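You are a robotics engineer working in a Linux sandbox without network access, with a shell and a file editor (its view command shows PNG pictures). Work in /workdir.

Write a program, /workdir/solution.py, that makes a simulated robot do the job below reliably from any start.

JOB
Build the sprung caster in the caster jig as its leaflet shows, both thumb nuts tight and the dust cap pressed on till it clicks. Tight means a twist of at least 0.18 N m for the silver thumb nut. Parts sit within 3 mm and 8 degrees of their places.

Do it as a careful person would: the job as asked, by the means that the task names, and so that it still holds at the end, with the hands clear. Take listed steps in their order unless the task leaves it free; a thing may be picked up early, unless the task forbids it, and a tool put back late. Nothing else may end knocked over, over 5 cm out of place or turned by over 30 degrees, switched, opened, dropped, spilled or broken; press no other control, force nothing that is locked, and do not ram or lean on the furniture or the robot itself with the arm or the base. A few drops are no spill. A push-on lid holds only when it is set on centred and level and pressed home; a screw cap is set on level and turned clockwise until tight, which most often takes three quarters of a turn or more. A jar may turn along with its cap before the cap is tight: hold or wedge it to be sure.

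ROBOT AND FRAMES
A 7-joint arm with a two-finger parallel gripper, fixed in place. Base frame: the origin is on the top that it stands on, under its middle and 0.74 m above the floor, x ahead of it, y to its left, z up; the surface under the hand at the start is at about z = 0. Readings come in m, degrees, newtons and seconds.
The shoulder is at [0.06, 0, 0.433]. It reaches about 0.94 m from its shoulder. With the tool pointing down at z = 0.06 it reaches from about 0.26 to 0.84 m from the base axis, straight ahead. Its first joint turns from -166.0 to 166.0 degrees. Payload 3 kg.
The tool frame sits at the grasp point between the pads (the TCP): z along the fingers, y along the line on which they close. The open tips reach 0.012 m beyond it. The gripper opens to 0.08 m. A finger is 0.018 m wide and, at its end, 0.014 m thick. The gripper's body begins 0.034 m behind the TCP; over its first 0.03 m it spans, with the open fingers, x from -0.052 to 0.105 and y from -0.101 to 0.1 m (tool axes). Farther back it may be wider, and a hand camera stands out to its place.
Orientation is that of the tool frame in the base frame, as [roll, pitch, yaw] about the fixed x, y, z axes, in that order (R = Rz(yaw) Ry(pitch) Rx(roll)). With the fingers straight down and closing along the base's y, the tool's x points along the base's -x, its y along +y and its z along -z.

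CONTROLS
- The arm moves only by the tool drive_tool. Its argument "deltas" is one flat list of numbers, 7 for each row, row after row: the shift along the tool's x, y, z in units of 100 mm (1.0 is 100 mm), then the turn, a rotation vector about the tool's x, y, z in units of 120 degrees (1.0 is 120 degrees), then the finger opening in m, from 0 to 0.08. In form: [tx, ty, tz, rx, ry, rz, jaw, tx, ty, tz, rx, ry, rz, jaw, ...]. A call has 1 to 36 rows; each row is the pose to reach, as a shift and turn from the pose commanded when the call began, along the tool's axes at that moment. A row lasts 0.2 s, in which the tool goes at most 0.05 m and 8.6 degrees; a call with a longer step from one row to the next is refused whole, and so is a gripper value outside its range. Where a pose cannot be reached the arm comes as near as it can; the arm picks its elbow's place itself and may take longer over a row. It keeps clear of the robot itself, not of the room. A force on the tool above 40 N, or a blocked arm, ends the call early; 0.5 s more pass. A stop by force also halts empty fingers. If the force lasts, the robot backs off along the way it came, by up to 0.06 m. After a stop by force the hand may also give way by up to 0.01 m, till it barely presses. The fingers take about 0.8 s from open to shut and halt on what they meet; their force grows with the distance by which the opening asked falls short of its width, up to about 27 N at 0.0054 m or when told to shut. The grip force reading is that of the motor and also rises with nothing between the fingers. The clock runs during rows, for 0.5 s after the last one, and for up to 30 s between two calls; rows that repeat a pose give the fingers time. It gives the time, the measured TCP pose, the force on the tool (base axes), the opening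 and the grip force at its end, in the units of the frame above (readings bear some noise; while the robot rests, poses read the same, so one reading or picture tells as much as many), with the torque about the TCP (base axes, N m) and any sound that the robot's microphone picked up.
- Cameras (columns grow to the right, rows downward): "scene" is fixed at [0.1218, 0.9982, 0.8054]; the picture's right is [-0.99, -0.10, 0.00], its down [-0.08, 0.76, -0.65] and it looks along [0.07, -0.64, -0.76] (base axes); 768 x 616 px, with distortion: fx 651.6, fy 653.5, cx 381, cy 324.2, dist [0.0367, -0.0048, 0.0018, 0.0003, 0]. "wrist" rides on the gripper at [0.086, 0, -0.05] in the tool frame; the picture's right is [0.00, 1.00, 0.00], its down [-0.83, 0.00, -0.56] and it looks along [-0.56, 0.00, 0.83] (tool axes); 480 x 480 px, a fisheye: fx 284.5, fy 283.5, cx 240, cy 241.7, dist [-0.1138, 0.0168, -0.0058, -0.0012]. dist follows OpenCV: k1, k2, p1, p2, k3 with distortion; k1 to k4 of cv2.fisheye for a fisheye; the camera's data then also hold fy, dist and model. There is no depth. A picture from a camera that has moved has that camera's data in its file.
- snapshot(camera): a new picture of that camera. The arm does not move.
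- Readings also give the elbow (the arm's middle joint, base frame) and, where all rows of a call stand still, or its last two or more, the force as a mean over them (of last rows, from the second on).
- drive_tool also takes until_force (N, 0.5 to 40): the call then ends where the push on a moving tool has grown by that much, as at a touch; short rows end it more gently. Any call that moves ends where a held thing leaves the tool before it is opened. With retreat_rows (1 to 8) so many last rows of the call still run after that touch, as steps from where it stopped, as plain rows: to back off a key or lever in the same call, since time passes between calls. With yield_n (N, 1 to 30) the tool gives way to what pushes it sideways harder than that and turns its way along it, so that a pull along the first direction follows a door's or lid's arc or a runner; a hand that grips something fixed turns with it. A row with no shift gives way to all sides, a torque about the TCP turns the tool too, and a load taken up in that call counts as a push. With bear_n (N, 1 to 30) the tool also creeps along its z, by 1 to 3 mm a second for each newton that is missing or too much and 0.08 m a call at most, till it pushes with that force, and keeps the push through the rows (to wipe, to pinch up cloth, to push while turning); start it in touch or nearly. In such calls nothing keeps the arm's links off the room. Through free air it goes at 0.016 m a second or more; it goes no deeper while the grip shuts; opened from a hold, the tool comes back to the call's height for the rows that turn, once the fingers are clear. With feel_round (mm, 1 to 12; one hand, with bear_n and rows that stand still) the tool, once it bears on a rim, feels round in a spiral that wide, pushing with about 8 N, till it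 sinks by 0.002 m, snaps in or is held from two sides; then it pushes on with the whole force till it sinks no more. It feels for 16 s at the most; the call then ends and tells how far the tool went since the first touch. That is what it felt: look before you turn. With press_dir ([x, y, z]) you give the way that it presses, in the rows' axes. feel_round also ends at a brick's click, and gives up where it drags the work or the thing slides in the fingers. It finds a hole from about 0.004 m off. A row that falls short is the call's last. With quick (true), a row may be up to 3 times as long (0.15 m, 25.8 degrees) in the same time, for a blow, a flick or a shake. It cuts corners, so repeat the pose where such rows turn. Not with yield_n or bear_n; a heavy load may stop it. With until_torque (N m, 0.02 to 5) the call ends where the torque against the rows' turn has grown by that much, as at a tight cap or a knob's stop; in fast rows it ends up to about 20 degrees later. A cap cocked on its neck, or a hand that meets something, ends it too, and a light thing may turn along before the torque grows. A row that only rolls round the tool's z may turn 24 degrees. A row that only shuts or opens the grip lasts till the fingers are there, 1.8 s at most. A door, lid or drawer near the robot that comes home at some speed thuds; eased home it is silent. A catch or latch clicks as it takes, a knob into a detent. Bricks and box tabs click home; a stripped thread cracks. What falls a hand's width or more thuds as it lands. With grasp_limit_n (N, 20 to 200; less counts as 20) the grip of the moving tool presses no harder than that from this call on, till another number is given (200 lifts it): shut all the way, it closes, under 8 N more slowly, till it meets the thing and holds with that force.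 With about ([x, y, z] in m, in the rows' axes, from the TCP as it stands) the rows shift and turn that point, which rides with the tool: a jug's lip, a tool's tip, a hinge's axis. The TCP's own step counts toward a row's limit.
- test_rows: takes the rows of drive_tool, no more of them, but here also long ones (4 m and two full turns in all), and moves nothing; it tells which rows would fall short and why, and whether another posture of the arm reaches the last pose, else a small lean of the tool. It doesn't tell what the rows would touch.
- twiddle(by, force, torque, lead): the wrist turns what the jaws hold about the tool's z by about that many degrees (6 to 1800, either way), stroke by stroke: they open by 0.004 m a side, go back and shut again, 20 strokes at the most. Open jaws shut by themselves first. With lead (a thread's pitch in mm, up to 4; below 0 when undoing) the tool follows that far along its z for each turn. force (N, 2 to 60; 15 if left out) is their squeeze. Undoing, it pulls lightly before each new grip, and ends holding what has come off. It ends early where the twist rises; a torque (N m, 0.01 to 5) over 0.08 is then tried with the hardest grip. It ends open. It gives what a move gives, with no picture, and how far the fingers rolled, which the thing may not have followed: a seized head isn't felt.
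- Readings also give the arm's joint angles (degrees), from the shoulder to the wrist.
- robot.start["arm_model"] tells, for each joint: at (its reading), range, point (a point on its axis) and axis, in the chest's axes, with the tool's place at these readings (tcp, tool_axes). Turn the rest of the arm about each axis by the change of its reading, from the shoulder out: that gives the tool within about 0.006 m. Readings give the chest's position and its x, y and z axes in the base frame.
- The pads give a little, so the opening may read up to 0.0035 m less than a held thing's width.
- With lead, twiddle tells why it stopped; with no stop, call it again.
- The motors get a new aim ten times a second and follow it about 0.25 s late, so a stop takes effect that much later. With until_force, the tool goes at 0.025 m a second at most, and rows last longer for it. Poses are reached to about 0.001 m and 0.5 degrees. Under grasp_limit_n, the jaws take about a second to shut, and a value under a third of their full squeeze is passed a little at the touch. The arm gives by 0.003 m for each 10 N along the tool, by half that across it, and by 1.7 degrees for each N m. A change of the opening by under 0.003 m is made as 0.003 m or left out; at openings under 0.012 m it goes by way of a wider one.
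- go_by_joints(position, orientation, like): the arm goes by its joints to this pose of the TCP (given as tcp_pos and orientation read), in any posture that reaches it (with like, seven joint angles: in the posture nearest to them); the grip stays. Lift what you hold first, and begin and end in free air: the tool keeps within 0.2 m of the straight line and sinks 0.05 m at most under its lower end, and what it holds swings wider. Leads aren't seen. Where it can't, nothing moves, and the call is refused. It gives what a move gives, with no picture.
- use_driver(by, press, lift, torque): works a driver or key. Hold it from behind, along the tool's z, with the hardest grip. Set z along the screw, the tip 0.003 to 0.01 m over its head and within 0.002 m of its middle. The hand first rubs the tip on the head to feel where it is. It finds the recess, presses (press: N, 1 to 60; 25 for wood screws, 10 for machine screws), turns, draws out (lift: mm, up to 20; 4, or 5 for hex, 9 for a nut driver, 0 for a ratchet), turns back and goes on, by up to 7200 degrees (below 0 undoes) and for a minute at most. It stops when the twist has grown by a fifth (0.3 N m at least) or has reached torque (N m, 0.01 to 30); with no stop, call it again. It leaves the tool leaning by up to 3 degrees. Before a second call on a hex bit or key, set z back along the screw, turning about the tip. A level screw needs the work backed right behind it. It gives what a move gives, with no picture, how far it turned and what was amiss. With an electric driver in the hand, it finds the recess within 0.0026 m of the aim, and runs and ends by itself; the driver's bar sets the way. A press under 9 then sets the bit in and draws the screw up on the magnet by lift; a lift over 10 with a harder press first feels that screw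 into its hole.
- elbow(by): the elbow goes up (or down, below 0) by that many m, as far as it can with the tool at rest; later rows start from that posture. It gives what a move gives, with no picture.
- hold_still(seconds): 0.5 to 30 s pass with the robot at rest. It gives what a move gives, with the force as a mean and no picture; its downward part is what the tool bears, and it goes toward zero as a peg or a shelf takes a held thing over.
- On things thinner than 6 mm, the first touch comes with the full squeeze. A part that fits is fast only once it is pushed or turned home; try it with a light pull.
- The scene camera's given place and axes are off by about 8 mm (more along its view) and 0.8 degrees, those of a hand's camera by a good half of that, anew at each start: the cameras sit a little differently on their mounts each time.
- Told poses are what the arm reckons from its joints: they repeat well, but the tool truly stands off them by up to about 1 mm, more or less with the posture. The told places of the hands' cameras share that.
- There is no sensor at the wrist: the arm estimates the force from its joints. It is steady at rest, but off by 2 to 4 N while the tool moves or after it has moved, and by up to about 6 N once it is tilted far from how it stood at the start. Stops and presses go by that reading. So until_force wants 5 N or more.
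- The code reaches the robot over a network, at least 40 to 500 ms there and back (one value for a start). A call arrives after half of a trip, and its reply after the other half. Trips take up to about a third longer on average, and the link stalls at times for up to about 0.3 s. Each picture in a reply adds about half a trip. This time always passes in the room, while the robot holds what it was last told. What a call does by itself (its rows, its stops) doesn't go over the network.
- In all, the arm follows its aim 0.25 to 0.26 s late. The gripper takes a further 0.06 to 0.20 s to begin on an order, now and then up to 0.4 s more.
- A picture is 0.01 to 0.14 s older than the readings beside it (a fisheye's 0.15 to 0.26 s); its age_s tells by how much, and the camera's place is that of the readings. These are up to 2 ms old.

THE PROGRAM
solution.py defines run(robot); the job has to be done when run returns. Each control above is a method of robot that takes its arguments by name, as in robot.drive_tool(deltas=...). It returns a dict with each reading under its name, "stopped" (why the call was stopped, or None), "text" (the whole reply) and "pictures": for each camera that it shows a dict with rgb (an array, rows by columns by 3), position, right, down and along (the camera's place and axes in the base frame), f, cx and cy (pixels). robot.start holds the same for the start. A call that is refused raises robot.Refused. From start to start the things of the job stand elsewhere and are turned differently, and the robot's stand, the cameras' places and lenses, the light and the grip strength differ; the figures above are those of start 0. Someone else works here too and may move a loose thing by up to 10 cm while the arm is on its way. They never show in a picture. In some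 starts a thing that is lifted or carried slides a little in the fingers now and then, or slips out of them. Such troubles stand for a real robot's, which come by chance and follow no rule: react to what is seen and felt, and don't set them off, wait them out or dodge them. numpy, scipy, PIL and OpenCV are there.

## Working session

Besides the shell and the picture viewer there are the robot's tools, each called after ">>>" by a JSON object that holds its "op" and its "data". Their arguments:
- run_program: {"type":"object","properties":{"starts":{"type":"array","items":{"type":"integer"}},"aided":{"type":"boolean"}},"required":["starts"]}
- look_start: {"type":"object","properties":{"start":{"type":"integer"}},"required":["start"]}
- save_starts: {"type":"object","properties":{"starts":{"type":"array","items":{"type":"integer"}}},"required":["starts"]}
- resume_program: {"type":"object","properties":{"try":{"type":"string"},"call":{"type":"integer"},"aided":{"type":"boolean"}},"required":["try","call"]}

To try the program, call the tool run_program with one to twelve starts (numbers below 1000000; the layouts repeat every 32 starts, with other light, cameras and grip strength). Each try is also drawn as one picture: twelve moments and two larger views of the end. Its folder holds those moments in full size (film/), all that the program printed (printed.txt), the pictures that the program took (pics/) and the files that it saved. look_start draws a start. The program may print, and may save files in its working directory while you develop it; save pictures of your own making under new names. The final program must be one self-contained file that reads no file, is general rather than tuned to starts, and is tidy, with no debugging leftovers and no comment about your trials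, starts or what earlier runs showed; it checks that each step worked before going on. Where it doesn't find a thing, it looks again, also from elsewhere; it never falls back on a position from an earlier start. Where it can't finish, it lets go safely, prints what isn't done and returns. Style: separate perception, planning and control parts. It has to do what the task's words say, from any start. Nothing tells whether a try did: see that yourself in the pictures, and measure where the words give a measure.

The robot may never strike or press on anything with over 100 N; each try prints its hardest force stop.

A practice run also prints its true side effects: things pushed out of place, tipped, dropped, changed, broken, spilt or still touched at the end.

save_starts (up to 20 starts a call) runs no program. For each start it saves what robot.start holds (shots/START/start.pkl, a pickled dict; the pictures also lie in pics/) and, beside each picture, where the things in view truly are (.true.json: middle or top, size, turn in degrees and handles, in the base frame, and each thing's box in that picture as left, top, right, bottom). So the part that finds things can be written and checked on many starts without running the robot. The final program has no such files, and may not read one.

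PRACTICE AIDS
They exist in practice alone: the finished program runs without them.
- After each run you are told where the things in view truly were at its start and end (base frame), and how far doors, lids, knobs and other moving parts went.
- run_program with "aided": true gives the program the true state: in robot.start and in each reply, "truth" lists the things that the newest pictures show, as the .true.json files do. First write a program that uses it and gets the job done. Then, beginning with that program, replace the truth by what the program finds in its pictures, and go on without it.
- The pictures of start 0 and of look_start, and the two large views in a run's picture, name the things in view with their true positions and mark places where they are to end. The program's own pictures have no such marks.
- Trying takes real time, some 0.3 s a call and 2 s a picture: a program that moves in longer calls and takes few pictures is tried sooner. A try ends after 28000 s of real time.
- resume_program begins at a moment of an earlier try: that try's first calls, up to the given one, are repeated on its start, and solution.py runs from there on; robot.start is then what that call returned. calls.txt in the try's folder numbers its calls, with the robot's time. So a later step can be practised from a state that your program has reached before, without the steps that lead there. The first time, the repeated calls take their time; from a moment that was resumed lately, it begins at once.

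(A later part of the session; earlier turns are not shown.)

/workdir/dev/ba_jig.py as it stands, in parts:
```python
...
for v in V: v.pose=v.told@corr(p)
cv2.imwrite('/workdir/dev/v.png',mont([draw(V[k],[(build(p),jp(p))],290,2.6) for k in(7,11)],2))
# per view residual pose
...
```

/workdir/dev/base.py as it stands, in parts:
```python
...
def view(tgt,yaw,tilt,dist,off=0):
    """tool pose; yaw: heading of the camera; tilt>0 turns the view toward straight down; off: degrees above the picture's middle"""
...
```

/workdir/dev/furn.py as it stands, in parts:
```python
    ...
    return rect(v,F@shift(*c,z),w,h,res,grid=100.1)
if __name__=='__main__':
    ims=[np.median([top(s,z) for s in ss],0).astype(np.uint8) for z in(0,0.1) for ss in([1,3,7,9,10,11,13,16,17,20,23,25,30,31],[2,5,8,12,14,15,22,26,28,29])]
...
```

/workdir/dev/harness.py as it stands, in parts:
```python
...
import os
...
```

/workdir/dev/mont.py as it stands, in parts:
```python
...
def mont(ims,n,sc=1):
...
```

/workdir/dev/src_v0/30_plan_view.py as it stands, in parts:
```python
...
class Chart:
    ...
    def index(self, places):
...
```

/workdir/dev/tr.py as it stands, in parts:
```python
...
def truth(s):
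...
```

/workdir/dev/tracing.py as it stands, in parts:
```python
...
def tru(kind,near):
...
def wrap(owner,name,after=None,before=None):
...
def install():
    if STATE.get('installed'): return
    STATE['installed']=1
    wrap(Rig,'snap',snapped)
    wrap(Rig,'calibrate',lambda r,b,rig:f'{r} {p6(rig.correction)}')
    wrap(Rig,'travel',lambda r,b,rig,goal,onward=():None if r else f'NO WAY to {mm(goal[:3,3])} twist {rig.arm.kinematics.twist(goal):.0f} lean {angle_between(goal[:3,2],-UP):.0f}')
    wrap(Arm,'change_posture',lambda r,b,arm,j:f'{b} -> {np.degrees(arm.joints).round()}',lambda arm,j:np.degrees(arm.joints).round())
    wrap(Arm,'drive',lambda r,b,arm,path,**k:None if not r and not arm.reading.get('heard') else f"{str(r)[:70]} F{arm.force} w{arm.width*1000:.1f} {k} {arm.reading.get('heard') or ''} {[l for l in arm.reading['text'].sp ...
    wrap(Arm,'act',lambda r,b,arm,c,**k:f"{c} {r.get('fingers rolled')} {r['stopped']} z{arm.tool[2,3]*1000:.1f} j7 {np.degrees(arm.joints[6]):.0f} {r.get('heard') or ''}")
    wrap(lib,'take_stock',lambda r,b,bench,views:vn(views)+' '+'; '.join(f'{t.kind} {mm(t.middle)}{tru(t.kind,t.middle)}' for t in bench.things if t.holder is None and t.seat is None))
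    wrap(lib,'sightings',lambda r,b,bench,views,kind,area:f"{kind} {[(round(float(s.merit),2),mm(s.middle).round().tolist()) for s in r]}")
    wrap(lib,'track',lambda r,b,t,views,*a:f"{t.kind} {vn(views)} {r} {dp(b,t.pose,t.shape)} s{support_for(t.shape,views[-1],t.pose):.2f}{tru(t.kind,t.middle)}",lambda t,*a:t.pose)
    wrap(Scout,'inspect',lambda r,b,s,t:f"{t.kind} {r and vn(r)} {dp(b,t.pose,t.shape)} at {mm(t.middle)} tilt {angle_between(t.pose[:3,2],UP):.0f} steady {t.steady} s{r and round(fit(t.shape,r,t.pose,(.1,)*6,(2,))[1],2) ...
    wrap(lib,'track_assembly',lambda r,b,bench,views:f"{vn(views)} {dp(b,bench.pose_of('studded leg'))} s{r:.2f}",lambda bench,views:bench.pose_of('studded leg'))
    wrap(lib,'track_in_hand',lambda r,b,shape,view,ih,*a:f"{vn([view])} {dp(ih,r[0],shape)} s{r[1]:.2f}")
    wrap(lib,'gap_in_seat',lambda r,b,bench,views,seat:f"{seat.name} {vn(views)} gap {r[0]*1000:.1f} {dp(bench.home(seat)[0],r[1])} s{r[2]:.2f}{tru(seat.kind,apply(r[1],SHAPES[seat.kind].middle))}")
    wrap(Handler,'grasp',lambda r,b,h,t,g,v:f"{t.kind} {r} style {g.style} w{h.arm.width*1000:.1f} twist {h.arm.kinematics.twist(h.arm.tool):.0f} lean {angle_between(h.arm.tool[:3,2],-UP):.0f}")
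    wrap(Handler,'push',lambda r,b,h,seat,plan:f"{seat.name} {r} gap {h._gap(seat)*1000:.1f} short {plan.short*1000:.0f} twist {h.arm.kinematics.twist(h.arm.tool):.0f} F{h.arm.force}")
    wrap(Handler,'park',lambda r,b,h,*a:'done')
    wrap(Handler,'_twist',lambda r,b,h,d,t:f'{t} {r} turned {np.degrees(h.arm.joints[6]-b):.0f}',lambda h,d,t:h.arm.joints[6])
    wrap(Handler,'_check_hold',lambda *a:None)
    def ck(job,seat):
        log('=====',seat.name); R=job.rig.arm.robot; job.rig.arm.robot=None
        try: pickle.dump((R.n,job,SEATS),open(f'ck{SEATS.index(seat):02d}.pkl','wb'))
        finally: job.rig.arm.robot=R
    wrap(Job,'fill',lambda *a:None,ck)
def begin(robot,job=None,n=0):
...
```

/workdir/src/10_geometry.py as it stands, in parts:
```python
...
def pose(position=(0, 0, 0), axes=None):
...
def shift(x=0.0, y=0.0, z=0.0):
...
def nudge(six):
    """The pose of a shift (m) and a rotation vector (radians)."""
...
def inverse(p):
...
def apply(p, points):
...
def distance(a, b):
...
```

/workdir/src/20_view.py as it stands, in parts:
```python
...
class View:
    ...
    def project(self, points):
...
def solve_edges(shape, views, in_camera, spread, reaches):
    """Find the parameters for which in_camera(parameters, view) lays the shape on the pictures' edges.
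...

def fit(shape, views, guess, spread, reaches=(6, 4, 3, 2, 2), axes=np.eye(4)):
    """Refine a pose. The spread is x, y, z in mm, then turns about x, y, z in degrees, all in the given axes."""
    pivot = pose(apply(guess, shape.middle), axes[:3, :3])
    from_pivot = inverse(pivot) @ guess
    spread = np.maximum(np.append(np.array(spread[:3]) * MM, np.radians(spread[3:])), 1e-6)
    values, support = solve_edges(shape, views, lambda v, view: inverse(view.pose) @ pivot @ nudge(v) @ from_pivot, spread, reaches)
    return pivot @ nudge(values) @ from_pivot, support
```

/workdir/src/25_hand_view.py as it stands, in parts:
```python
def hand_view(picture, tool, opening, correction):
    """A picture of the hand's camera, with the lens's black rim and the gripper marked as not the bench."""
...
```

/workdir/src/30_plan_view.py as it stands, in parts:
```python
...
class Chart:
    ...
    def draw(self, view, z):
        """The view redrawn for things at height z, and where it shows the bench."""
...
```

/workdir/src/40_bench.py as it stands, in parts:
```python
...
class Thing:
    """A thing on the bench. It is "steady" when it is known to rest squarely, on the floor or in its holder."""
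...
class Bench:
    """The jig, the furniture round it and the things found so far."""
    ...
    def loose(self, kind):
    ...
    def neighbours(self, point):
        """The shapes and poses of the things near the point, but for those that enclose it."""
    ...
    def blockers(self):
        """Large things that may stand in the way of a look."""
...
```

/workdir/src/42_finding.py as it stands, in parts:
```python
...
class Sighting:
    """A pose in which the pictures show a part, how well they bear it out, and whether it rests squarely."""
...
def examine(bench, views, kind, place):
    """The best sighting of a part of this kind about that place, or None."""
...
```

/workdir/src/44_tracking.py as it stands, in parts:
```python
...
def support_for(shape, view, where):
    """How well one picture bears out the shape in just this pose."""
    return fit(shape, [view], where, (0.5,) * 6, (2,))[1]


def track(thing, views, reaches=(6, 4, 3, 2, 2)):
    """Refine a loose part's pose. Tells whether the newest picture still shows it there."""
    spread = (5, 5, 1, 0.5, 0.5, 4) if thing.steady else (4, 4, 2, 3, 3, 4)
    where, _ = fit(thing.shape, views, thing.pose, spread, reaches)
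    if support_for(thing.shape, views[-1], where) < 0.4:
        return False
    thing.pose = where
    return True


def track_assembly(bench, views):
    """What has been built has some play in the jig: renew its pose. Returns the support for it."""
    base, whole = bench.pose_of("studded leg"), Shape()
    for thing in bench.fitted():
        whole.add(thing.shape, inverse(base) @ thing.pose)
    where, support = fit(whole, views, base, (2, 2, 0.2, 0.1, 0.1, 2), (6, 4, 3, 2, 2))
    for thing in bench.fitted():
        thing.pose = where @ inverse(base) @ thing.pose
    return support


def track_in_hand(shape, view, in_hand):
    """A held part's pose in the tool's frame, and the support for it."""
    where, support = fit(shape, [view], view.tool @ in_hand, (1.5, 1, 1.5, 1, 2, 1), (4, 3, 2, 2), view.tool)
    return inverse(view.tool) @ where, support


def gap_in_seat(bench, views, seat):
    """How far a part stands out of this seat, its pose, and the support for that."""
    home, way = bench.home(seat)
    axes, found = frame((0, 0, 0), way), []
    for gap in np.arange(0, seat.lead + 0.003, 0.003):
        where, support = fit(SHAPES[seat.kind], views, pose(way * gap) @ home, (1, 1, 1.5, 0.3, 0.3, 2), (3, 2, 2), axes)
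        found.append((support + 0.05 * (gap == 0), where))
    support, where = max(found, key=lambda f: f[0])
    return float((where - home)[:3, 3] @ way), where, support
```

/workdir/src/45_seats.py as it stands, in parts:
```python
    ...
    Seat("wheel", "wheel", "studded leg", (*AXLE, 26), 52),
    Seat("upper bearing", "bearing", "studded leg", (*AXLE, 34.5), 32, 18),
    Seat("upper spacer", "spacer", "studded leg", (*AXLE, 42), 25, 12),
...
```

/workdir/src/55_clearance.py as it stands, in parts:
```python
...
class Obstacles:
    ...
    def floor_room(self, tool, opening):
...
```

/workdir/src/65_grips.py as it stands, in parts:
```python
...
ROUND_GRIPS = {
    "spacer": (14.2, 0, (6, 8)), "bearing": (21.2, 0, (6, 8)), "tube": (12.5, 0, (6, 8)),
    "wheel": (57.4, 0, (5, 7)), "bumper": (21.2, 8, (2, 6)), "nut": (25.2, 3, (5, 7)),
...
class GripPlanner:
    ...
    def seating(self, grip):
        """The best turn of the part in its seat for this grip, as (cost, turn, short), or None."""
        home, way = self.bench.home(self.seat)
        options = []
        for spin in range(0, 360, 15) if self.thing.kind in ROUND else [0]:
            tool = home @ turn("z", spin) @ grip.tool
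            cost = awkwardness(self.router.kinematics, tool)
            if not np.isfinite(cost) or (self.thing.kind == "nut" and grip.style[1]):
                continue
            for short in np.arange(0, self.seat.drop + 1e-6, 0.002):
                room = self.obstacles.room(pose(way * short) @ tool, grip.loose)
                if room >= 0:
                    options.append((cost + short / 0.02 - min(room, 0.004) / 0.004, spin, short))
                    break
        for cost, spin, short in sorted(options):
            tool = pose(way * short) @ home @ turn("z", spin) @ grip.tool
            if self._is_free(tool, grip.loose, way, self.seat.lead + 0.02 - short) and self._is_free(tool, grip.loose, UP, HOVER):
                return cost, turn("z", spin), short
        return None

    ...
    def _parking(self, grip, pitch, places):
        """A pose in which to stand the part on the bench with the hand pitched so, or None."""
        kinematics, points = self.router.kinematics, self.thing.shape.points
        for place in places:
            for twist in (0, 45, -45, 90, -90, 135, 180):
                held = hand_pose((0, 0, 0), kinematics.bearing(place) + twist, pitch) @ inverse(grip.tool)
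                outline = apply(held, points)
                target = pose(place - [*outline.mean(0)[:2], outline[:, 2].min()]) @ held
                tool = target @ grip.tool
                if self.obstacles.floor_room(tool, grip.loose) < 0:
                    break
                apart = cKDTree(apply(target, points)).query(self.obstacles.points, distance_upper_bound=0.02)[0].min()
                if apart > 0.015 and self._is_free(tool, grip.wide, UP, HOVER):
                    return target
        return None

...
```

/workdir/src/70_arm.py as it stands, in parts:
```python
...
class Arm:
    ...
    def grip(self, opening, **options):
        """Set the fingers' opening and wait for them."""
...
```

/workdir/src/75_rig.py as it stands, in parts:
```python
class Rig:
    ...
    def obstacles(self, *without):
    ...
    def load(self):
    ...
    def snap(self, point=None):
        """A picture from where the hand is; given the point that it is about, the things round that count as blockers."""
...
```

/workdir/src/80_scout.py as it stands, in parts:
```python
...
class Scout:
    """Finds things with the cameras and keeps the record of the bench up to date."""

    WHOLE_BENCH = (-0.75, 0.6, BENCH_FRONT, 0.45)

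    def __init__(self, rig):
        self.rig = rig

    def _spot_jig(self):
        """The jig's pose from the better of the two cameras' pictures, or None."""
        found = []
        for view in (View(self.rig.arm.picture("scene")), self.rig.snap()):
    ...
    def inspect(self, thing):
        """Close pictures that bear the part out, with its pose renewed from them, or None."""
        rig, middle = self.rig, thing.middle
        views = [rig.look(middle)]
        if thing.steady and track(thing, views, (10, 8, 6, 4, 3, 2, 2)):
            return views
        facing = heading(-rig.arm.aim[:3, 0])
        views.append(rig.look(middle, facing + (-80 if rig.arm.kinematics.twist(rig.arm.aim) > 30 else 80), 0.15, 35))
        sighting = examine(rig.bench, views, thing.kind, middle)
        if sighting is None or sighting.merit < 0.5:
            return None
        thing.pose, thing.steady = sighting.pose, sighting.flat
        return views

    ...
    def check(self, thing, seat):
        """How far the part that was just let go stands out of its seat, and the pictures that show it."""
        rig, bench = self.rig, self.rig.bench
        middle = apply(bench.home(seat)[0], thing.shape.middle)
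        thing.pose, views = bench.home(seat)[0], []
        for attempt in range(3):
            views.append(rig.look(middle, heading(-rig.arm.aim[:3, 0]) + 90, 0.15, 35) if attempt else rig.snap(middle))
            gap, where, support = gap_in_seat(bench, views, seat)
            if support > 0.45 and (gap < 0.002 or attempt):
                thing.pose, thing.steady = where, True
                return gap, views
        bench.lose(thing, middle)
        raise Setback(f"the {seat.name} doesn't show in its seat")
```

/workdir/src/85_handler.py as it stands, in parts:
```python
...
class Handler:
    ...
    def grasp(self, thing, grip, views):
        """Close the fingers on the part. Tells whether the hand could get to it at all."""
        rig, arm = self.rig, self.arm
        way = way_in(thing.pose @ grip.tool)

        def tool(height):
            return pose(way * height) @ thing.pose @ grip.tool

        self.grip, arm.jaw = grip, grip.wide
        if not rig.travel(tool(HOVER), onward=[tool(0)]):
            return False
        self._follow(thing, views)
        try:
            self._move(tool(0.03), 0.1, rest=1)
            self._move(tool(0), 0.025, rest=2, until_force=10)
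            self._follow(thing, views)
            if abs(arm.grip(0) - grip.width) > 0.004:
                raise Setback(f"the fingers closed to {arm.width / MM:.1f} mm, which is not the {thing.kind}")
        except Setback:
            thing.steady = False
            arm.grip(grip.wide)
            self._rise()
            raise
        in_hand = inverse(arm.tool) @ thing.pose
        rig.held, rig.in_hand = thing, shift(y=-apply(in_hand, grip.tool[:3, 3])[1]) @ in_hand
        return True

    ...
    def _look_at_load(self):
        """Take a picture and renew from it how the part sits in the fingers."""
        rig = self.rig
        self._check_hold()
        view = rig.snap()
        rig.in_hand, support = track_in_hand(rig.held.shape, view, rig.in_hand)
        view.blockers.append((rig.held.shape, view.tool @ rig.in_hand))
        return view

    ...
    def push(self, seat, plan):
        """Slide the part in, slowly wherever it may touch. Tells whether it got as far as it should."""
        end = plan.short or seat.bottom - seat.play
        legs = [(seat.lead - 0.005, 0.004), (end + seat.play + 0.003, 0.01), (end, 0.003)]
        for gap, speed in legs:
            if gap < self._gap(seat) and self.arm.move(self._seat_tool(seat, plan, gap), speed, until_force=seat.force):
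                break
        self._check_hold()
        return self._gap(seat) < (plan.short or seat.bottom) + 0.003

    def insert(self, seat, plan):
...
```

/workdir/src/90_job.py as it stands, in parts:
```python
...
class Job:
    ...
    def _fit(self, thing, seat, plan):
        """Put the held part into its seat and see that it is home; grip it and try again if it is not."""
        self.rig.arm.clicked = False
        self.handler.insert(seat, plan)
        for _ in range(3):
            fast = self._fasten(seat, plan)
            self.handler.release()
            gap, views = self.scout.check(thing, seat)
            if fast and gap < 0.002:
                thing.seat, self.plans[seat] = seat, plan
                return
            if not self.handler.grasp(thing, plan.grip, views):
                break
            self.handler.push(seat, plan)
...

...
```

```bash
cd /workdir; cut -c1-200 runs/031_start10/log.txt | grep -v posture | grep -v go_by | sed -n 1,95p
```

```text
[24 t24] calibrate True [ 1.19 -1.5   6.39] [-0.25  0.08 -0.66] (35s)
[47 t62] sightings studded leg [(0.81, [447.0, 292.0, 30.0])] 
[47 t62] sightings wheel [(0.88, [590.0, 114.0, 14.0])] 
[47 t62] sightings bumper [(0.85, [487.0, 3.0, 19.0])] 
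[47 t62] sightings nut [(0.81, [253.0, 119.0, 6.0]), (0.74, [718.0, 162.0, 6.0]), (0.68, [499.0, -200.0, 13.0]), (0.37, [435.0, -142.0, 20.0])] 
[47 t62] take_stock v27,30,33,36,39,43,47 leaflet [ 699.2 -106.8  131.6]; wide board [636.4 335.7  11.5] TRUE[-1.4  1.3  0.5] tilt 0; narrow board [375.7 -88.7  11.5]; studded leg [447.2 292.1  30.3] 
[47 t62] ===== studded leg
[53 t85] inspect studded leg v50,53 d[-0.3 -0.3  1.2] r[-0.  -0.   0.1] at [447.  291.9  31.5] tilt 0 steady True s0.77 TRUE[-1.   1.1  0.5] tilt 0 (24s)
[56 t92] track studded leg v50,53,56 True d[-0.   0.1 -0.3] r[-0.1 -0.1 -0. ] s0.83 TRUE[-1.   1.1  0.8] tilt 0 
[59 t96] track studded leg v50,53,56,59 True d[-0.1  0.1 -0.1] r[ 0.1  0.  -0. ] s0.73 TRUE[-0.9  1.   0.9] tilt 0 
[60 t98] grasp studded leg True style (0.018, 0, 0) w72.0 twist -9 lean 0 (13s)
[65 t104] track_in_hand v65 d[-0.1 -0.  -0.3] r[0.1 0.1 0.3] s0.73 
[69 t110] drive stopped in row 5: the force on the tool changed by as much as was aske F[-0.2 -0.3 -1. ] w72.0 {'until_force': 8.0}  [] 
[69 t110] push studded leg True gap 0.1 short 0 twist -48 F[-0.2 -0.3 -1. ] 
[73 t114] gap_in_seat studded leg v73 gap 0.3 d[ 0.  -0.2  0.3] r[-0.2 -0.1  0.2] s0.78 TRUE[-1.2  0.6  0.3] tilt 0 
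[73 t114] ===== lower spacer
[76 t118] track spacer v76 True d[-0.4 -0.2  0.2] r[-0.  0. -0.] s0.88 TRUE[-1.6  1.5 -0.2] tilt 0 
[76 t118] inspect spacer v76 d[-0.4 -0.2  0.2] r[-0.  0. -0.] at [649.6 356.5  22.2] tilt 0 steady True s0.87 TRUE[-1.6  1.5 -0.2] tilt 0 
[79 t124] track spacer v76,79 True d[-0.2  0.  -0.3] r[-0.1  0.1  0.3] s0.87 TRUE[-1.4  1.4  0.2] tilt 0 
[82 t127] track spacer v76,79,82 True d[-0.1  0.1 -0. ] r[ 0.   0.  -0.2] s0.76 TRUE[-1.3  1.4  0.2] tilt 0 
[83 t129] grasp spacer True style (0, 0, 6) w13.8 twist 26 lean 0 (13s)
[88 t135] track_in_hand v88 d[-0.3 -0.3  0.3] r[-0.  -0.2 -0. ] s0.85 
[88 t135] track_assembly v88 d[-0.3 -0.4 -0.1] r[ 0.  -0.  -0.2] s0.73 
[92 t146] push lower spacer True gap 16.4 short 16 twist 23 F[-0.4  0.1 -0.1] (13s)
[96 t150] gap_in_seat lower spacer v96 gap -0.1 d[ 0.3 -1.1 -0.1] r[ 0. -0. -0.] s0.72 TRUE[-0.5  1.2  0. ] tilt 0 
[96 t150] ===== lower bearing
[99 t153] track bearing v99 True d[-0.2 -0.1  0.4] r[ 0.1 -0.1 -0.1] s0.94 TRUE[-1.6  1.3  0.1] tilt 0 
[99 t153] inspect bearing v99 d[-0.2 -0.1  0.4] r[ 0.1 -0.1 -0.1] at [708.6 318.7  21.9] tilt 0 steady True s0.94 TRUE[-1.6  1.3  0.1] tilt 0 
[102 t158] track bearing v99,102 True d[-0.1 -0.  -0.7] r[ 0.3 -0.1 -0.2] s0.75 TRUE[-1.4  1.4  0.9] tilt 0 
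[105 t162] track bearing v99,102,105 True d[-0.2 -0.1  0.1] r[0.3 0.  1.2] s0.87 TRUE[-1.3  1.5  0.7] tilt 0 
[106 t164] grasp bearing True style (0, 0, 6) w20.8 twist 69 lean 0 (13s)
[111 t170] track_in_hand v111 d[-0.5 -0.5  0.2] r[0.2 0.8 0. ] s0.75 
[111 t170] track_assembly v111 d[ 0.7 -0.3  0.1] r[ 0.   0.  -0.5] s0.66 
[115 t180] push lower bearing True gap 8.0 short 8 twist 21 F[-0.6 -0.6  0.6] (11s)
[119 t184] gap_in_seat lower bearing v119 gap 0.8 d[-0.3 -1.   0.8] r[ 0.  -0.  -0.1] s0.79 TRUE[-0.5  1.4 -0.4] tilt 0 
[119 t184] ===== crush tube
[122 t188] track tube v122 True d[-0.1 -0.3 -0.1] r[ 0.1 -0.1  0. ] s0.75 TRUE[-1.5  1.3  0.1] tilt 0 
[122 t188] inspect tube v122 d[-0.1 -0.3 -0.1] r[ 0.1 -0.1  0. ] at [535.5 326.7  22.9] tilt 0 steady True s0.75 TRUE[-1.5  1.3  0.1] tilt 0 
[125 t191] track tube v122,125 True d[-0.3  0.3 -0.5] r[ 0.  -0.   0.1] s0.85 TRUE[-1.2  1.   0.6] tilt 0 
[128 t194] track tube v122,125,128 True d[-0.1 -0.   0.2] r[ 0.  -0.   0.2] s0.77 TRUE[-1.   1.   0.4] tilt 0 
[129 t196] grasp tube True style (0, 0, 6) w12.2 twist 19 lean 0 (10s)
[134 t202] track_in_hand v134 d[-1.4 -0.7  0.5] r[0.2 1.  0. ] s0.82 
[134 t202] track_assembly v134 d[ 0.2 -0.2  0.1] r[ 0.   0.  -0.1] s0.72 
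[138 t212] push crush tube True gap 4.7 short 4 twist 22 F[1.4 1.7 0.4] (17s)
[142 t216] gap_in_seat crush tube v142 gap -0.4 d[-0.6 -0.  -0.4] r[ 0. -0. -0.] s0.65 TRUE[-0.4  1.7  0.2] tilt 0 
[142 t216] ===== wheel
[148 t223] inspect wheel v145,148 d[-0.2 -0.7  0.3] r[-0.7 -0.9 -3.7] at [589.6 113.3  14.5] tilt 0 steady False s0.71 TRUE[-0.6  1.7  0.5] tilt 0 (9s)
[152 t231] track wheel v145,148,152 True d[-0.1  0.2  0.1] r[0.4 0.2 1.9] s0.69 TRUE[-0.5  1.6  0.4] tilt 0 
[155 t234] track wheel v145,148,152,155 True d[-0.1 -0.1  0.1] r[-0.   0.1 -1.4] s0.57 TRUE[-0.4  1.6  0.3] tilt 0 
[156 t236] grasp wheel True style (0, 0, 7) w57.2 twist 30 lean 1 (13s)
[161 t241] track_in_hand v161 d[ 0.5 -0.6 -0.2] r[ 0.7  1.2 -0. ] s0.64 
[161 t241] track_assembly v161 d[-0.6  0.  -0.1] r[-0.  -0.   0.5] s0.70 
[165 t253] push wheel True gap -0.5 short 0 twist 25 F[-2.  -0.3  1.9] (15s)
[169 t257] gap_in_seat wheel v169 gap 0.3 d[ 0.6 -0.2  0.3] r[-0.2  0.1  0.1] s0.68 TRUE[ 0.1  1.8 -0.5] tilt 0 
[169 t257] ===== upper bearing
[172 t261] track bearing v172 True d[-0.3 -0.3  0.7] r[ 0.  -0.1 -0.1] s0.81 TRUE[-1.3  1.3 -0.2] tilt 0 
[172 t261] inspect bearing v172 d[-0.3 -0.3  0.7] r[ 0.  -0.1 -0.1] at [738.3 364.7  22.2] tilt 0 steady True s0.81 TRUE[-1.3  1.3 -0.2] tilt 0 
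[175 t266] track bearing v172,175 True d[ 0.   0.1 -0.5] r[ 0.  -0.1  0.1] s0.70 TRUE[-1.3  1.2  0.3] tilt 0 
[178 t269] track bearing v172,175,178 True d[ 0.   0.2 -0.3] r[ 0.1 -0.3  0.3] s0.75 TRUE[-1.3  1.   0.6] tilt 0 
[179 t271] grasp bearing True style (0, 0, 6) w20.8 twist 21 lean 0 (13s)
[184 t278] track_in_hand v184 d[ 0.1 -0.1 -0.3] r[0.4 0.2 0. ] s0.78 
[184 t278] track_assembly v184 d[ 0.1  0.3 -0.1] r[ 0.  -0.  -0.1] s0.69 
[188 t286] push upper bearing True gap 16.4 short 16 twist 23 F[-0.2 -0.6  0.8] (9s)
[192 t290] gap_in_seat upper bearing v192 gap 8.3 d[ 0.1 -0.6  8.3] r[-0.   0.1  0.1] s0.48 TRUE[-0.6  0.9 -1. ] tilt 6 
[195 t294] gap_in_seat upper bearing v192,195 gap 6.6 d[0.8 0.1 6.6] r[-0.1  0.   0.1] s0.51 TRUE[-1.2  0.2  0.7] tilt 6 
[198 t299] track bearing v192,195,198 True d[ 0.1 -0.   0.1] r[-0.1  0.2  1.2] s0.47 TRUE[-1.4  0.3  0.6] tilt 6 
[200 t303] drive stopped in row 7: the force on the tool changed by as much as was aske F[-0.8 -0.2  0. ] w34.8 {'until_force': 10}  [] 
[203 t306] grasp !! the hand was held up: stopped in row 7: the force on the tool changed by as much as was asked; the commanded pose now lies on the row's line, as far along as the tool got
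[210 t322] inspect bearing None d[0. 0. 0.] r[ 0.  0. -0.] at [496.4 174.7  69.4] tilt 0 steady False sNone TRUE[-1.4  0.3  1.6] tilt 6 (15s)
[237 t361] travel NO WAY to [199.6 209.6 265.8] twist -66 lean 10 
[240 t370] travel NO WAY to [401.2 458.4 265.8] twist 68 lean 10 
[243 t374] sightings bumper [(0.86, [486.0, 2.0, 18.0])] 
[243 t374] sightings nut [(0.77, [718.0, 162.0, 6.0]), (0.72, [252.0, 118.0, 3.0]), (0.49, [433.0, -142.0, 18.0])] 
[243 t374] sightings bearing [(0.47, [428.0, -140.0, 17.0]), (0.37, [267.0, 107.0, 9.0])] 
[243 t374] take_stock v213,216,220,224,227,232,240,243 leaflet [ 697.  -110.8  131.6]; wide board [636.  335.   11.5] TRUE[-1.   2.   0.5] tilt 0; narrow board [375.2 -89.1  11.5]; bumper [486.2   2.4
[256 t408] act elbow None None z196.1 j7 -11  
[276 t437] travel NO WAY to [ 199.5 -203.   187. ] twist -0 lean 10 
[279 t448] sightings bearing [(0.75, [457.0, -180.0, 11.0])] 
[286 t467] inspect bearing None d[0. 0. 0.] r[0. 0. 0.] at [ 457.3 -180.5   10.6] tilt 90 steady False sNone TRUE[ 37.7 356.5  34.4] tilt 0 (15s)
[313 t522] sightings bearing [(0.44, [382.0, 598.0, 5.0])] 
[319 t542] inspect bearing None d[0. 0. 0.] r[0. 0. 0.] at [382.3 597.8   5.1] tilt 44 steady False sNone TRUE[ 112.7 -421.8   39.9] tilt 0 (16s)
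[331 t562] act elbow None None z198.1 j7 -12  
[351 t590] travel NO WAY to [ 199.5 -203.   187. ] twist -0 lean 10 
[354 t604] sightings bearing [(0.58, [489.0, -130.0, 11.0]), (0.37, [459.0, -180.0, 14.0])] 
[360 t618] inspect bearing None d[0. 0. 0.] r[0. 0. 0.] at [ 489.3 -129.8   10.6] tilt 88 steady False sNone TRUE[  5.7 305.8  34.4] tilt 0 (14s)
[366 t628] inspect bearing None d[0. 0. 0.] r[0. 0. 0.] at [ 458.6 -179.5   14.4] tilt 90 steady False sNone TRUE[ 36.4 355.5  30.6] tilt 0 (11s)
[401 t716] sightings bearing [(0.87, [911.0, 685.0, 10.0]), (0.74, [939.0, 662.0, 7.0]), (0.72, [963.0, 638.0, 7.0])] 
[401 t716] inspect !! there is no place to look from
[417 t752] act elbow None None z185.9 j7 -70  
[431 t774] travel NO WAY to [ 199.5 -203.   187. ] twist -0 lean 10 
[440 t793] travel NO WAY to [ 199.5 -203.   187. ] twist -0 lean 10 
[440 t793] sightings bearing [(0.45, [266.0, 108.0, 6.0])] 
[446 t808] inspect bearing None d[0. 0. 0.] r[0. 0. 0.] at [266.1 108.4   5.9] tilt 90 steady False sNone TRUE[228.9  67.6  39.1] tilt 0 (14s)
[483 t895] sightings bearing [(0.72, [375.0, 599.0, 10.0]), (0.52, [632.0, -324.0, 10.0]), (0.5, [642.0, -314.0, 10.0]), (0.39, [350.0, 574.0, 14.0])] 
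[489 t910] inspect bearing None d[0. 0. 0.] r[0. 0. 0.] at [374.9 599.3  10.3] tilt 55 steady False sNone TRUE[ 120.1 -423.3   34.7] tilt 0 (13s)
```

```bash
cd /workdir; cut -c1-200 runs/031_start39/log.txt | grep -v posture | grep -v go_by | sed -n '/crush tube/,$p' | head -34
```

```text
[120 t198] ===== crush tube
[123 t202] track tube v123 True d[ 0.9 -0.7 -0.2] r[ 0.1 -0.1 -0. ] s0.74 TRUE[ 0.6 -1.   0.2] tilt 0 
[123 t202] inspect tube v123 d[ 0.9 -0.7 -0.2] r[ 0.1 -0.1 -0. ] at [503.4 340.   22.8] tilt 0 steady True s0.73 TRUE[ 0.6 -1.   0.2] tilt 0 
[126 t205] track tube v123,126 True d[ 0.2  0.1 -1. ] r[ 0.1 -0.  -0. ] s0.75 TRUE[ 0.4 -1.2  1.3] tilt 0 
[129 t209] track tube v123,126,129 True d[0.2 0.  0.1] r[ 0.   0.  -0.4] s0.72 TRUE[ 0.1 -1.2  1.2] tilt 0 
[130 t211] grasp tube True style (0, 0, 6) w12.2 twist 23 lean 0 (11s)
[135 t217] track_in_hand v135 d[-1.7  0.6  0.7] r[-0.2  0.8 -0. ] s0.81 
[135 t217] track_assembly v135 d[-0.4  0.5 -0.1] r[0.  0.  0.4] s0.64 
[137 t222] drive stopped in row 9: the force on the tool changed by as much as was aske F[0.5 0.7 0.9] w12.2 {'until_force': 8.0}  [] 
[137 t222] push crush tube False gap 40.5 short 4 twist 23 F[0.5 0.7 0.9] 
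[141 t224] track_in_hand v141 d[-0.9  0.   0.3] r[-0.1  0.2 -0. ] s0.84 
[141 t224] track_assembly v141 d[0.1 0.2 0. ] r[-0.   0.  -0.1] s0.63 
[143 t229] drive stopped in row 9: the force on the tool changed by as much as was aske F[ 1.7 -0.4 -0.2] w12.2 {'until_force': 8.0}  [] 
[143 t229] push crush tube False gap 40.1 short 4 twist 24 F[ 1.7 -0.4 -0.2] 
[147 t232] track_in_hand v147 d[-0.  -0.   0.5] r[-0.1 -0.1 -0. ] s0.88 
[147 t232] track_assembly v147 d[-0.5 -0.1 -0.1] r[ 0.  -0.   0.3] s0.63 
[149 t237] drive stopped in row 9: the force on the tool changed by as much as was aske F[-0.1  0.4  0.6] w12.2 {'until_force': 8.0}  [] 
[149 t237] push crush tube False gap 39.5 short 4 twist 23 F[-0.1  0.4  0.6] 
[150 t238] fill !! the crush tube could not be fitted
[150 t238] END
```

```bash
cd /workdir; cat > dev/vw.py <<'E'
"""dev: load traced views.  python vw.py RUN n n n ... -> dev/v.png crops with model overlay"""
from devlib import *
def rundir(r): return glob.glob(f'/workdir/runs/{r}')[0] if '_' in r else r
def tv(run,n):
    d=rundir(run); m=pickle.load(open(f'{d}/v{n:03d}.pkl','rb'))
    p=json.load(open(f'{d}/pics/{n:03d}_wrist.json')); p['rgb']=cv2.imread(f'{d}/pics/{n:03d}_wrist.png')[:,:,::-1].copy()
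    v=hand_view(p,m['tool'],m['width'],m['corr']); v.meta=m; v.number=n
    if m['jig'] is not None:
        b=Bench(m['jig']); b.colour=m['colour']
        for k,P,seat,held in m['things']:
            t=Thing(k,P); t.seat=next((s for s in SEATS if s.name==seat),None); b.things.append(t)
            if held: v.held=t
        v.bench=b; v.blockers+=b.blockers()+([] if m['point'] is None else b.neighbours(m['point']))
    return v
def crop(v,point,size=120,sc=3,items=(),gamma=.7):
    if items: return draw(v,items,size,sc,centre=v.project(point),gamma=gamma)
    o=v.project(point)-size/2; M=np.array([[sc,0,-o[0]*sc],[0,sc,-o[1]*sc]],float)
    im=cv2.warpAffine(np.ascontiguousarray(v.rgb[:,:,::-1]),M,(int(size*sc),int(size*sc)),flags=cv2.INTER_CUBIC)
    return (255*(im/255.)**gamma).astype(np.uint8)
def save(ims,n): cv2.imwrite('/workdir/dev/v.png',mont(ims,n))
if __name__=='__main__':
    size=int(sys.argv[1]); ims=[]
    for a in sys.argv[2:]:
        if '_' in a: run=a; continue
        v=tv(run,int(a)); p=v.meta['point']
        if p is None: p=apply(v.tool,[0,0,.012])
        ims.append(crop(v,p,size,360/size)); cv2.putText(ims[-1],a,(4,14),0,.5,(0,255,255),1)
    save(ims,min(len(ims),4))
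E
cd dev; python vw.py 140 031_start10 169 184 192 195 031_start39 129 135 141 147
```

```text
Traceback (most recent call last):
  File "/workdir/dev/vw.py", line 25, in <module>
    v=tv(run,int(a)); p=v.meta['point']
  File "/workdir/dev/vw.py", line 6, in tv
    p=json.load(open(f'{d}/pics/{n:03d}_wrist.json')); p['rgb']=cv2.imread(f'{d}/pics/{n:03d}_wrist.png')[:,:,::-1].copy()
                ~~~~^^^^^^^^^^^^^^^^^^^^^^^^^^^^^^^^
FileNotFoundError: [Errno 2] No such file or directory: '/workdir/runs/031_start10/pics/169_wrist.json'
```

View /workdir/dev/v.png

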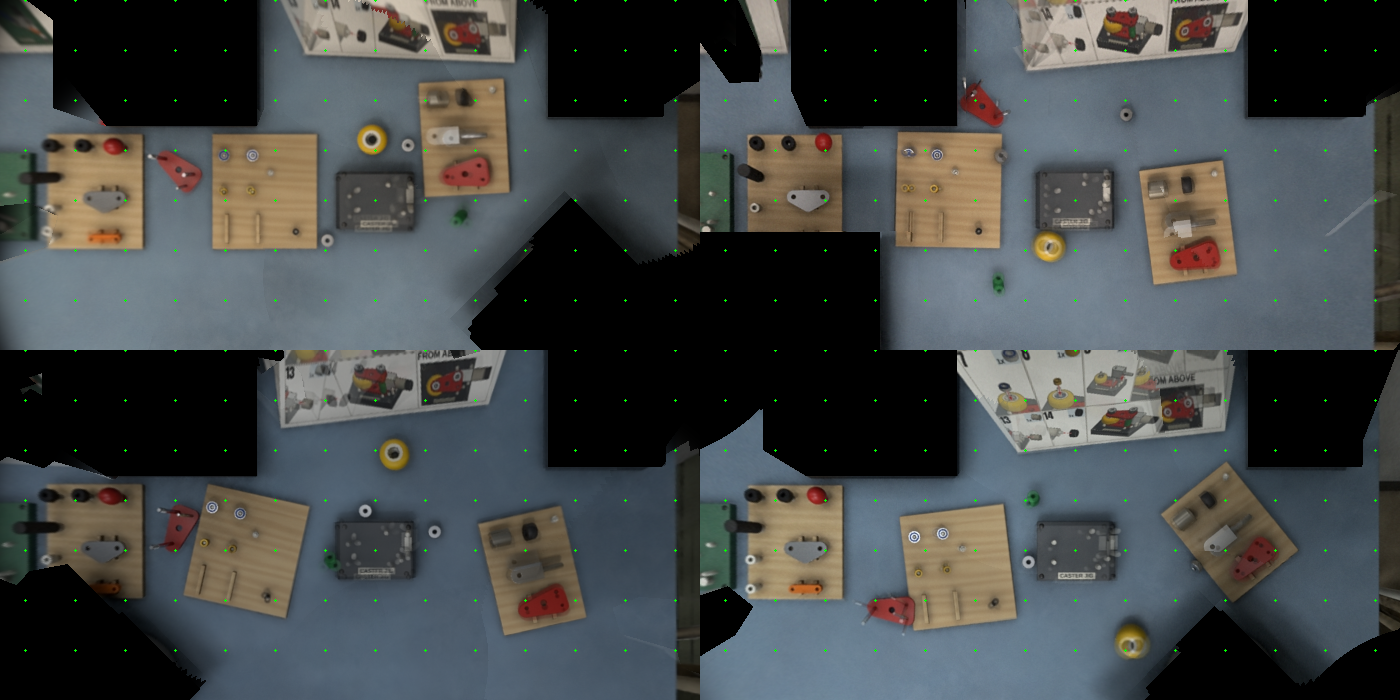

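```bash
cd /workdir; ls runs/031_start10/pics | grep png | tr '\n' ' ' | cut -c1-1500; echo; ls runs/031_start39/pics | grep png | tr '\n' ' '; python - <<'E'
import sys; sys.path.insert(0,'dev')
import tr
print({t['name']:t['size'] for s in range(4) for t in tr.truth(s) if t['tilt']==0})
E
```

```text
000_scene.png 000_wrist.png 001_scene.png 002_wrist.png 005_wrist.png 009_wrist.png 012_wrist.png 016_wrist.png 019_wrist.png 023_wrist.png 027_wrist.png 031_wrist.png 035_wrist.png 038_wrist.png 042_wrist.png 046_wrist.png 051_wrist.png 056_wrist.png 060_wrist.png 064_wrist.png 068_wrist.png 071_wrist.png 079_wrist.png 088_wrist.png 092_wrist.png 095_wrist.png 099_wrist.png 106_wrist.png 116_wrist.png 119_wrist.png 123_wrist.png 126_wrist.png 133_wrist.png 143_wrist.png 146_wrist.png 149_wrist.png 153_wrist.png 159_wrist.png 168_wrist.png 172_wrist.png 175_wrist.png 180_wrist.png 183_wrist.png 189_wrist.png 199_wrist.png 202_wrist.png 205_wrist.png 208_wrist.png 215_wrist.png 224_wrist.png 227_wrist.png 230_wrist.png 241_wrist.png 244_wrist.png 247_wrist.png 250_wrist.png 255_wrist.png 259_wrist.png 262_wrist.png 268_wrist.png 276_wrist.png 279_wrist.png 284_wrist.png 287_wrist.png 291_wrist.png 297_wrist.png 301_wrist.png 304_wrist.png 307_wrist.png 311_wrist.png 315_wrist.png 318_wrist.png 321_wrist.png 326_wrist.png 329_wrist.png 333_wrist.png 336_wrist.png 339_wrist.png 343_wrist.png 347_wrist.png 351_wrist.png 354_wrist.png 358_wrist.png 361_wrist.png 364_wrist.png 367_wrist.png 372_wrist.png 377_wrist.png 381_wrist.png 384_wrist.png 387_wrist.png 391_wrist.png 395_wrist.png 398_wrist.png 401_wrist.png 404_wrist.png 408_wrist.png 411_wrist.png 414_wrist.png 418_wrist.png 421_wrist.png 424_wrist.png 429_wrist.png 433_wrist.png 436_wrist.png 439_wrist.png 444_wrist.png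 44

000_scene.png 000_wrist.png 001_scene.png 002_wrist.png 005_wrist.png 009_wrist.png 012_wrist.png 016_wrist.png 019_wrist.png 023_wrist.png 027_wrist.png 031_wrist.png 035_wrist.png 039_wrist.png 042_wrist.png 046_wrist.png 051_wrist.png 056_wrist.png 060_wrist.png 064_wrist.png 068_wrist.png 071_wrist.png 079_wrist.png 088_wrist.png 092_wrist.png 097_wrist.png 100_wrist.png 107_wrist.png 117_wrist.png 120_wrist.png 124_wrist.png 127_wrist.png 134_wrist.png 144_wrist.png 147_wrist.png 150_wrist.png 154_wrist.png 160_wrist.png 167_wrist.png 173_wrist.png {'plain fork leg': [0.098, 0.056, 0.006], 'gold axle spacer': [0.014, 0.014, 0.008], 'blue-sealed bearing': [0.021, 0.021, 0.007], 'black crush tube': [0.013, 0.013, 0.01], 'yellow urethane wheel': [0.057, 0.057, 0.03], 'green bumper': [0.021, 0.021, 0.039], 'silver thumb nut': [0.025, 0.025, 0.016], 'narrow caster kitting board': [0.17, 0.23, 0.023], 'caster leaflet': [0.42, 0.193, 0.265], 'wide caster kitting board': [0.21, 0.23, 0.023], 'studded fork leg': [0.098, 0.056, 0.063], 'red ball grip': [0.032, 0.03, 0.037]}
```

```bash
cd /workdir/dev; python - <<'E'
p='vw.py'; s=open(p).read()
s=s.replace("""    p=json.load(open(f'{d}/pics/{n:03d}_wrist.json')); p['rgb']=cv2.imread(f'{d}/pics/{n:03d}_wrist.png')[:,:,::-1].copy()
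""","""    num=lambda f:int(''.join(c for c in f.split('/')[-1] if c.isdigit()))
    back=sorted(map(num,glob.glob(d+'/v*.pkl')))[::-1].index(n); f=sorted(glob.glob(d+'/pics/*_wrist.json'),key=num)[::-1][back]
    p=json.load(open(f)); p['rgb']=cv2.imread(f[:-4]+'png')[:,:,::-1].copy()
""")
open(p,'w').write(s)
E
tail -2 ../runs/031_start39/calls.txt; python vw.py 140 031_start10 169 184 192 195 031_start39 129 135 141 147
```

```text
149 237.1 s drive_tool
150 238.4 s drive_tool
```

View /workdir/dev/v.png

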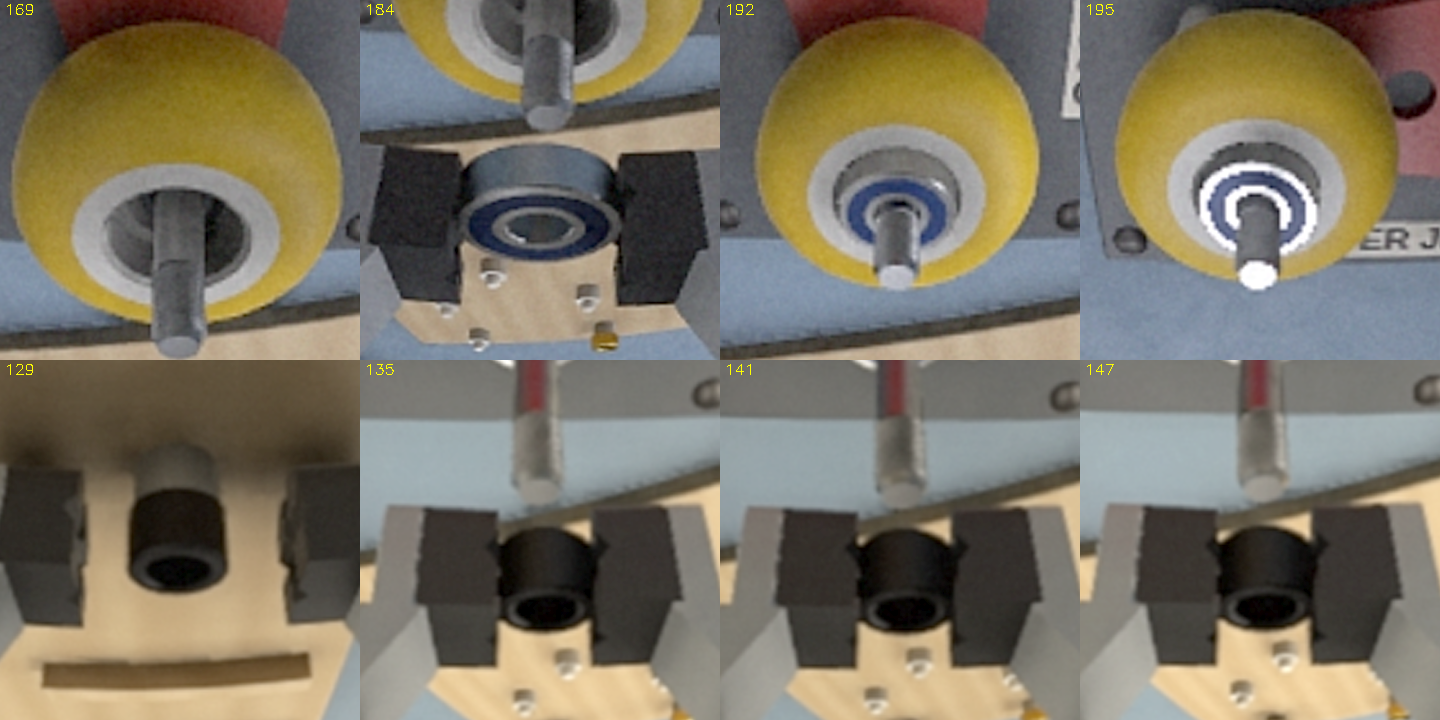

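```bash
cd /workdir; cat > dev/ed.py <<'E'
import glob
def ed(prefix,*pairs):
    p=glob.glob(f'/workdir/src/{prefix}*')[0] if prefix[0].isdigit() else prefix; s=open(p).read()
    for a,b in zip(pairs[::2],pairs[1::2]):
        assert s.count(a)==1,(s.count(a),a[:80]); s=s.replace(a,b)
    open(p,'w').write(s)
def cut(prefix,first,last,new):
    """replace from the start of `first` up to (not including) `last`; last=None: to the end"""
    p=glob.glob(f'/workdir/src/{prefix}*')[0]; s=open(p).read(); assert s.count(first)==1,first
    i=s.index(first); j=len(s) if last is None else s.index(last,i+1); open(p,'w').write(s[:i]+new+s[j:])
E
cd dev; python - <<'E'
from ed import *
cut('20','def fit(',None,'''def fit(shape, views, guess, spread, reaches=(6, 4, 3, 2, 2), axes=np.eye(4), slack=0.0):
    """Refine a pose. The spread is x, y, z in mm, then turns about x, y, z in degrees, all in the given axes.

    With slack, the shape may look that many mm larger or smaller in each picture without seeming nearer or farther.
    """
    pivot = pose(apply(guess, shape.middle), axes[:3, :3])
    from_pivot = inverse(pivot) @ guess
    depth_index = {view: 6 + k for k, view in enumerate(views) if slack}

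    def in_camera(values, view):
        deeper = (pivot[:3, 3] - view.eye) * (values[depth_index[view]] if slack else 0.0)
        return inverse(view.pose) @ pose(deeper) @ pivot @ nudge(values) @ from_pivot

    spread = [*(np.array(spread[:3]) * MM), *np.radians(spread[3:])] + [slack * MM / shape.radius] * len(depth_index)
    values, support = solve_edges(shape, views, in_camera, np.maximum(spread, 1e-6), reaches)
    return pivot @ nudge(values) @ from_pivot, support
''')
ed('44','(5, 5, 1, 0.5, 0.5, 4) if','(5, 5, 0.7, 0.5, 0.5, 4) if','thing.pose, spread, reaches)','thing.pose, spread, reaches, slack=0.3)',
 '(0.5,) * 6, (2,))[1]','(0.5,) * 6, (2,), slack=0.2)[1]',
 '(2, 2, 0.2, 0.1, 0.1, 2), (6, 4, 3, 2, 2))','(2, 2, 0.1, 0.1, 0.1, 2), slack=0.3)',
 '(3, 2, 2), axes)','(3, 2, 2), axes, 0.2)','(1, 1, 1.5, 0.3, 0.3, 2)','(0.4, 0.4, 1.5, 0.3, 0.3, 2)')
cut('44','def track_in_hand','def gap_in_seat','''def track_in_hand(shape, view, in_hand, spread):
    """A held part's pose in the tool's frame, and the support for it."""
    where, support = fit(shape, [view], view.tool @ in_hand, spread, (5, 4, 3, 2, 2), view.tool, 0.3)
    return inverse(view.tool) @ where, support


''')
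ed('85','''        rig.held, rig.in_hand = thing, shift(y=-apply(in_hand, grip.tool[:3, 3])[1]) @ in_hand
''','''        centred = shift(y=-apply(in_hand, grip.tool[:3, 3])[1]) @ in_hand
        rig.held = thing
        rig.in_hand, _ = track_in_hand(thing.shape, rig.snap(thing.middle), centred, (1, 1, 0.1, 0.5, 0.3, 1.5))
''','track_in_hand(rig.held.shape, view, rig.in_hand)','track_in_hand(rig.held.shape, view, rig.in_hand, (0.3, 0.3, 1.5, 0.3, 2, 0.3))',
'''        end = plan.short or seat.bottom - seat.play
        legs = [(seat.lead - 0.005, 0.004), (end + seat.play + 0.003, 0.01), (end, 0.003)]
''','''        bottom = plan.short or seat.bottom
        legs = [(seat.lead - 0.005, 0.004), (bottom + 0.004, 0.01), (bottom - (0.001 if plan.short else seat.play), 0.003)]
''','(plan.short or seat.bottom) + 0.003','bottom + 0.003')
ed('65','"spacer": (14.2, 0, (6, 8)), "bearing": (21.2, 0, (6, 8)), "tube": (12.5, 0, (6, 8)),','"spacer": (14.2, 0, (8, 10)), "bearing": (21.2, 0, (8, 11)), "tube": (12.5, 0, (7, 10)),',
 'np.arange(0, self.seat.drop + 1e-6, 0.002)','np.arange(0, self.seat.drop + 1e-6, 0.001)',
 '''                tool = target @ grip.tool
                if self.obstacles.floor_room(tool, grip.loose) < 0:
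                    break
''','''                fall = max(-self.obstacles.floor_room(target @ grip.tool, grip.loose), 0)
                if fall > 0.003:
                    break
                tool = pose(UP * (fall + 1e-6)) @ target @ grip.tool
''')
ed('45','34.5), 32, 18)','34.5), 32, 10)')
ed('90','if not self.handler.grasp(thing, plan.grip, views):','if plan.short or not self.handler.grasp(thing, plan.grip, views):')
ed('80','WHOLE_BENCH = (-0.75, 0.6, BENCH_FRONT, 0.45)','WHOLE_BENCH = (-0.46, 0.6, BENCH_FRONT, 0.3)',
'''        sighting = examine(rig.bench, views, thing.kind, middle)
        if sighting is None or sighting.merit < 0.5:
''','''        found = [Sighting(rig.bench, views, thing.kind, thing.pose), examine(rig.bench, views, thing.kind, middle)]
        sighting = max(filter(None, found), key=lambda s: s.merit)
        if sighting.merit < 0.5:
''','thing.pose, thing.steady = where, True','thing.pose, thing.steady = where, gap < 0.002')
ed('tracing.py','''s{r[1]:.2f}")''','''s{r[1]:.2f}"+tru(STATE['rig'].held.kind,apply(view.tool@r[0],shape.middle)))''',
"    wrap(Job,'fill'","""    def budget(scout,kind):
        STATE['searches']=STATE.get('searches',0)+1
        if STATE['searches']>3: raise RuntimeError('too many searches')
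    wrap(Scout,'search',lambda r,b,s,k:k,budget)
    wrap(Job,'fill'""")
E
cat > /workdir/dev/t_hand.py <<'E'
from vw import *
for run,seq in (('031_start39',(123,126,129,135)),('031_start10',(122,125,128,134)),('031_start10',(76,79,82,88)),('031_start10',(99,102,105,111))):
    V=[tv(run,n) for n in seq]; k=V[3].held.kind; t=min(V[0].bench.loose(k),key=lambda t:distance(t.middle,V[0].meta['point']))
    for i in (1,2,3): p=t.pose; track(t,V[:i]); print(k,(t.pose-p)[:3,3]*1000)
    ih=inverse(V[2].tool)@t.pose; q,s=track_in_hand(t.shape,V[3],ih,(1,1,.1,.5,.3,1.5)); print('   hand',ih[:3,3]*1000,(q-ih)[:3,3]*1000,s)
E
python t_hand.py
```

```text
tube [ 0.956  -0.7278 -0.0421]
tube [ 0.0785 -0.0507 -0.8791]
tube [ 0.199  -0.0085 -0.0083]
   hand [ 0.0085 -0.628   5.2306] [-0.5221  1.1338 -0.0045] 0.8390075469178297
tube [-0.0292 -0.2934 -0.0195]
tube [-0.4289  0.1803 -0.4346]
tube [-0.1401 -0.0587  0.2313]
   hand [0.1974 0.391  5.7229] [-0.4704 -1.0408 -0.0048] 0.8019689074739628
spacer [-0.3706 -0.2135  0.0192]
spacer [-0.1979  0.0516 -0.2042]
spacer [-0.0618  0.0557 -0.0317]
   hand [0.1388 0.3051 5.9186] [ 0.4723 -0.6522  0.0091] 0.855407149047778
bearing [-0.1575 -0.052   0.0237]
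bearing [-0.1653 -0.0434 -0.4753]
bearing [-0.1535 -0.1219  0.1578]
   hand [0.1452 0.3338 5.292 ] [-0.317  -0.859  -0.0047] 0.7251668219412182
```

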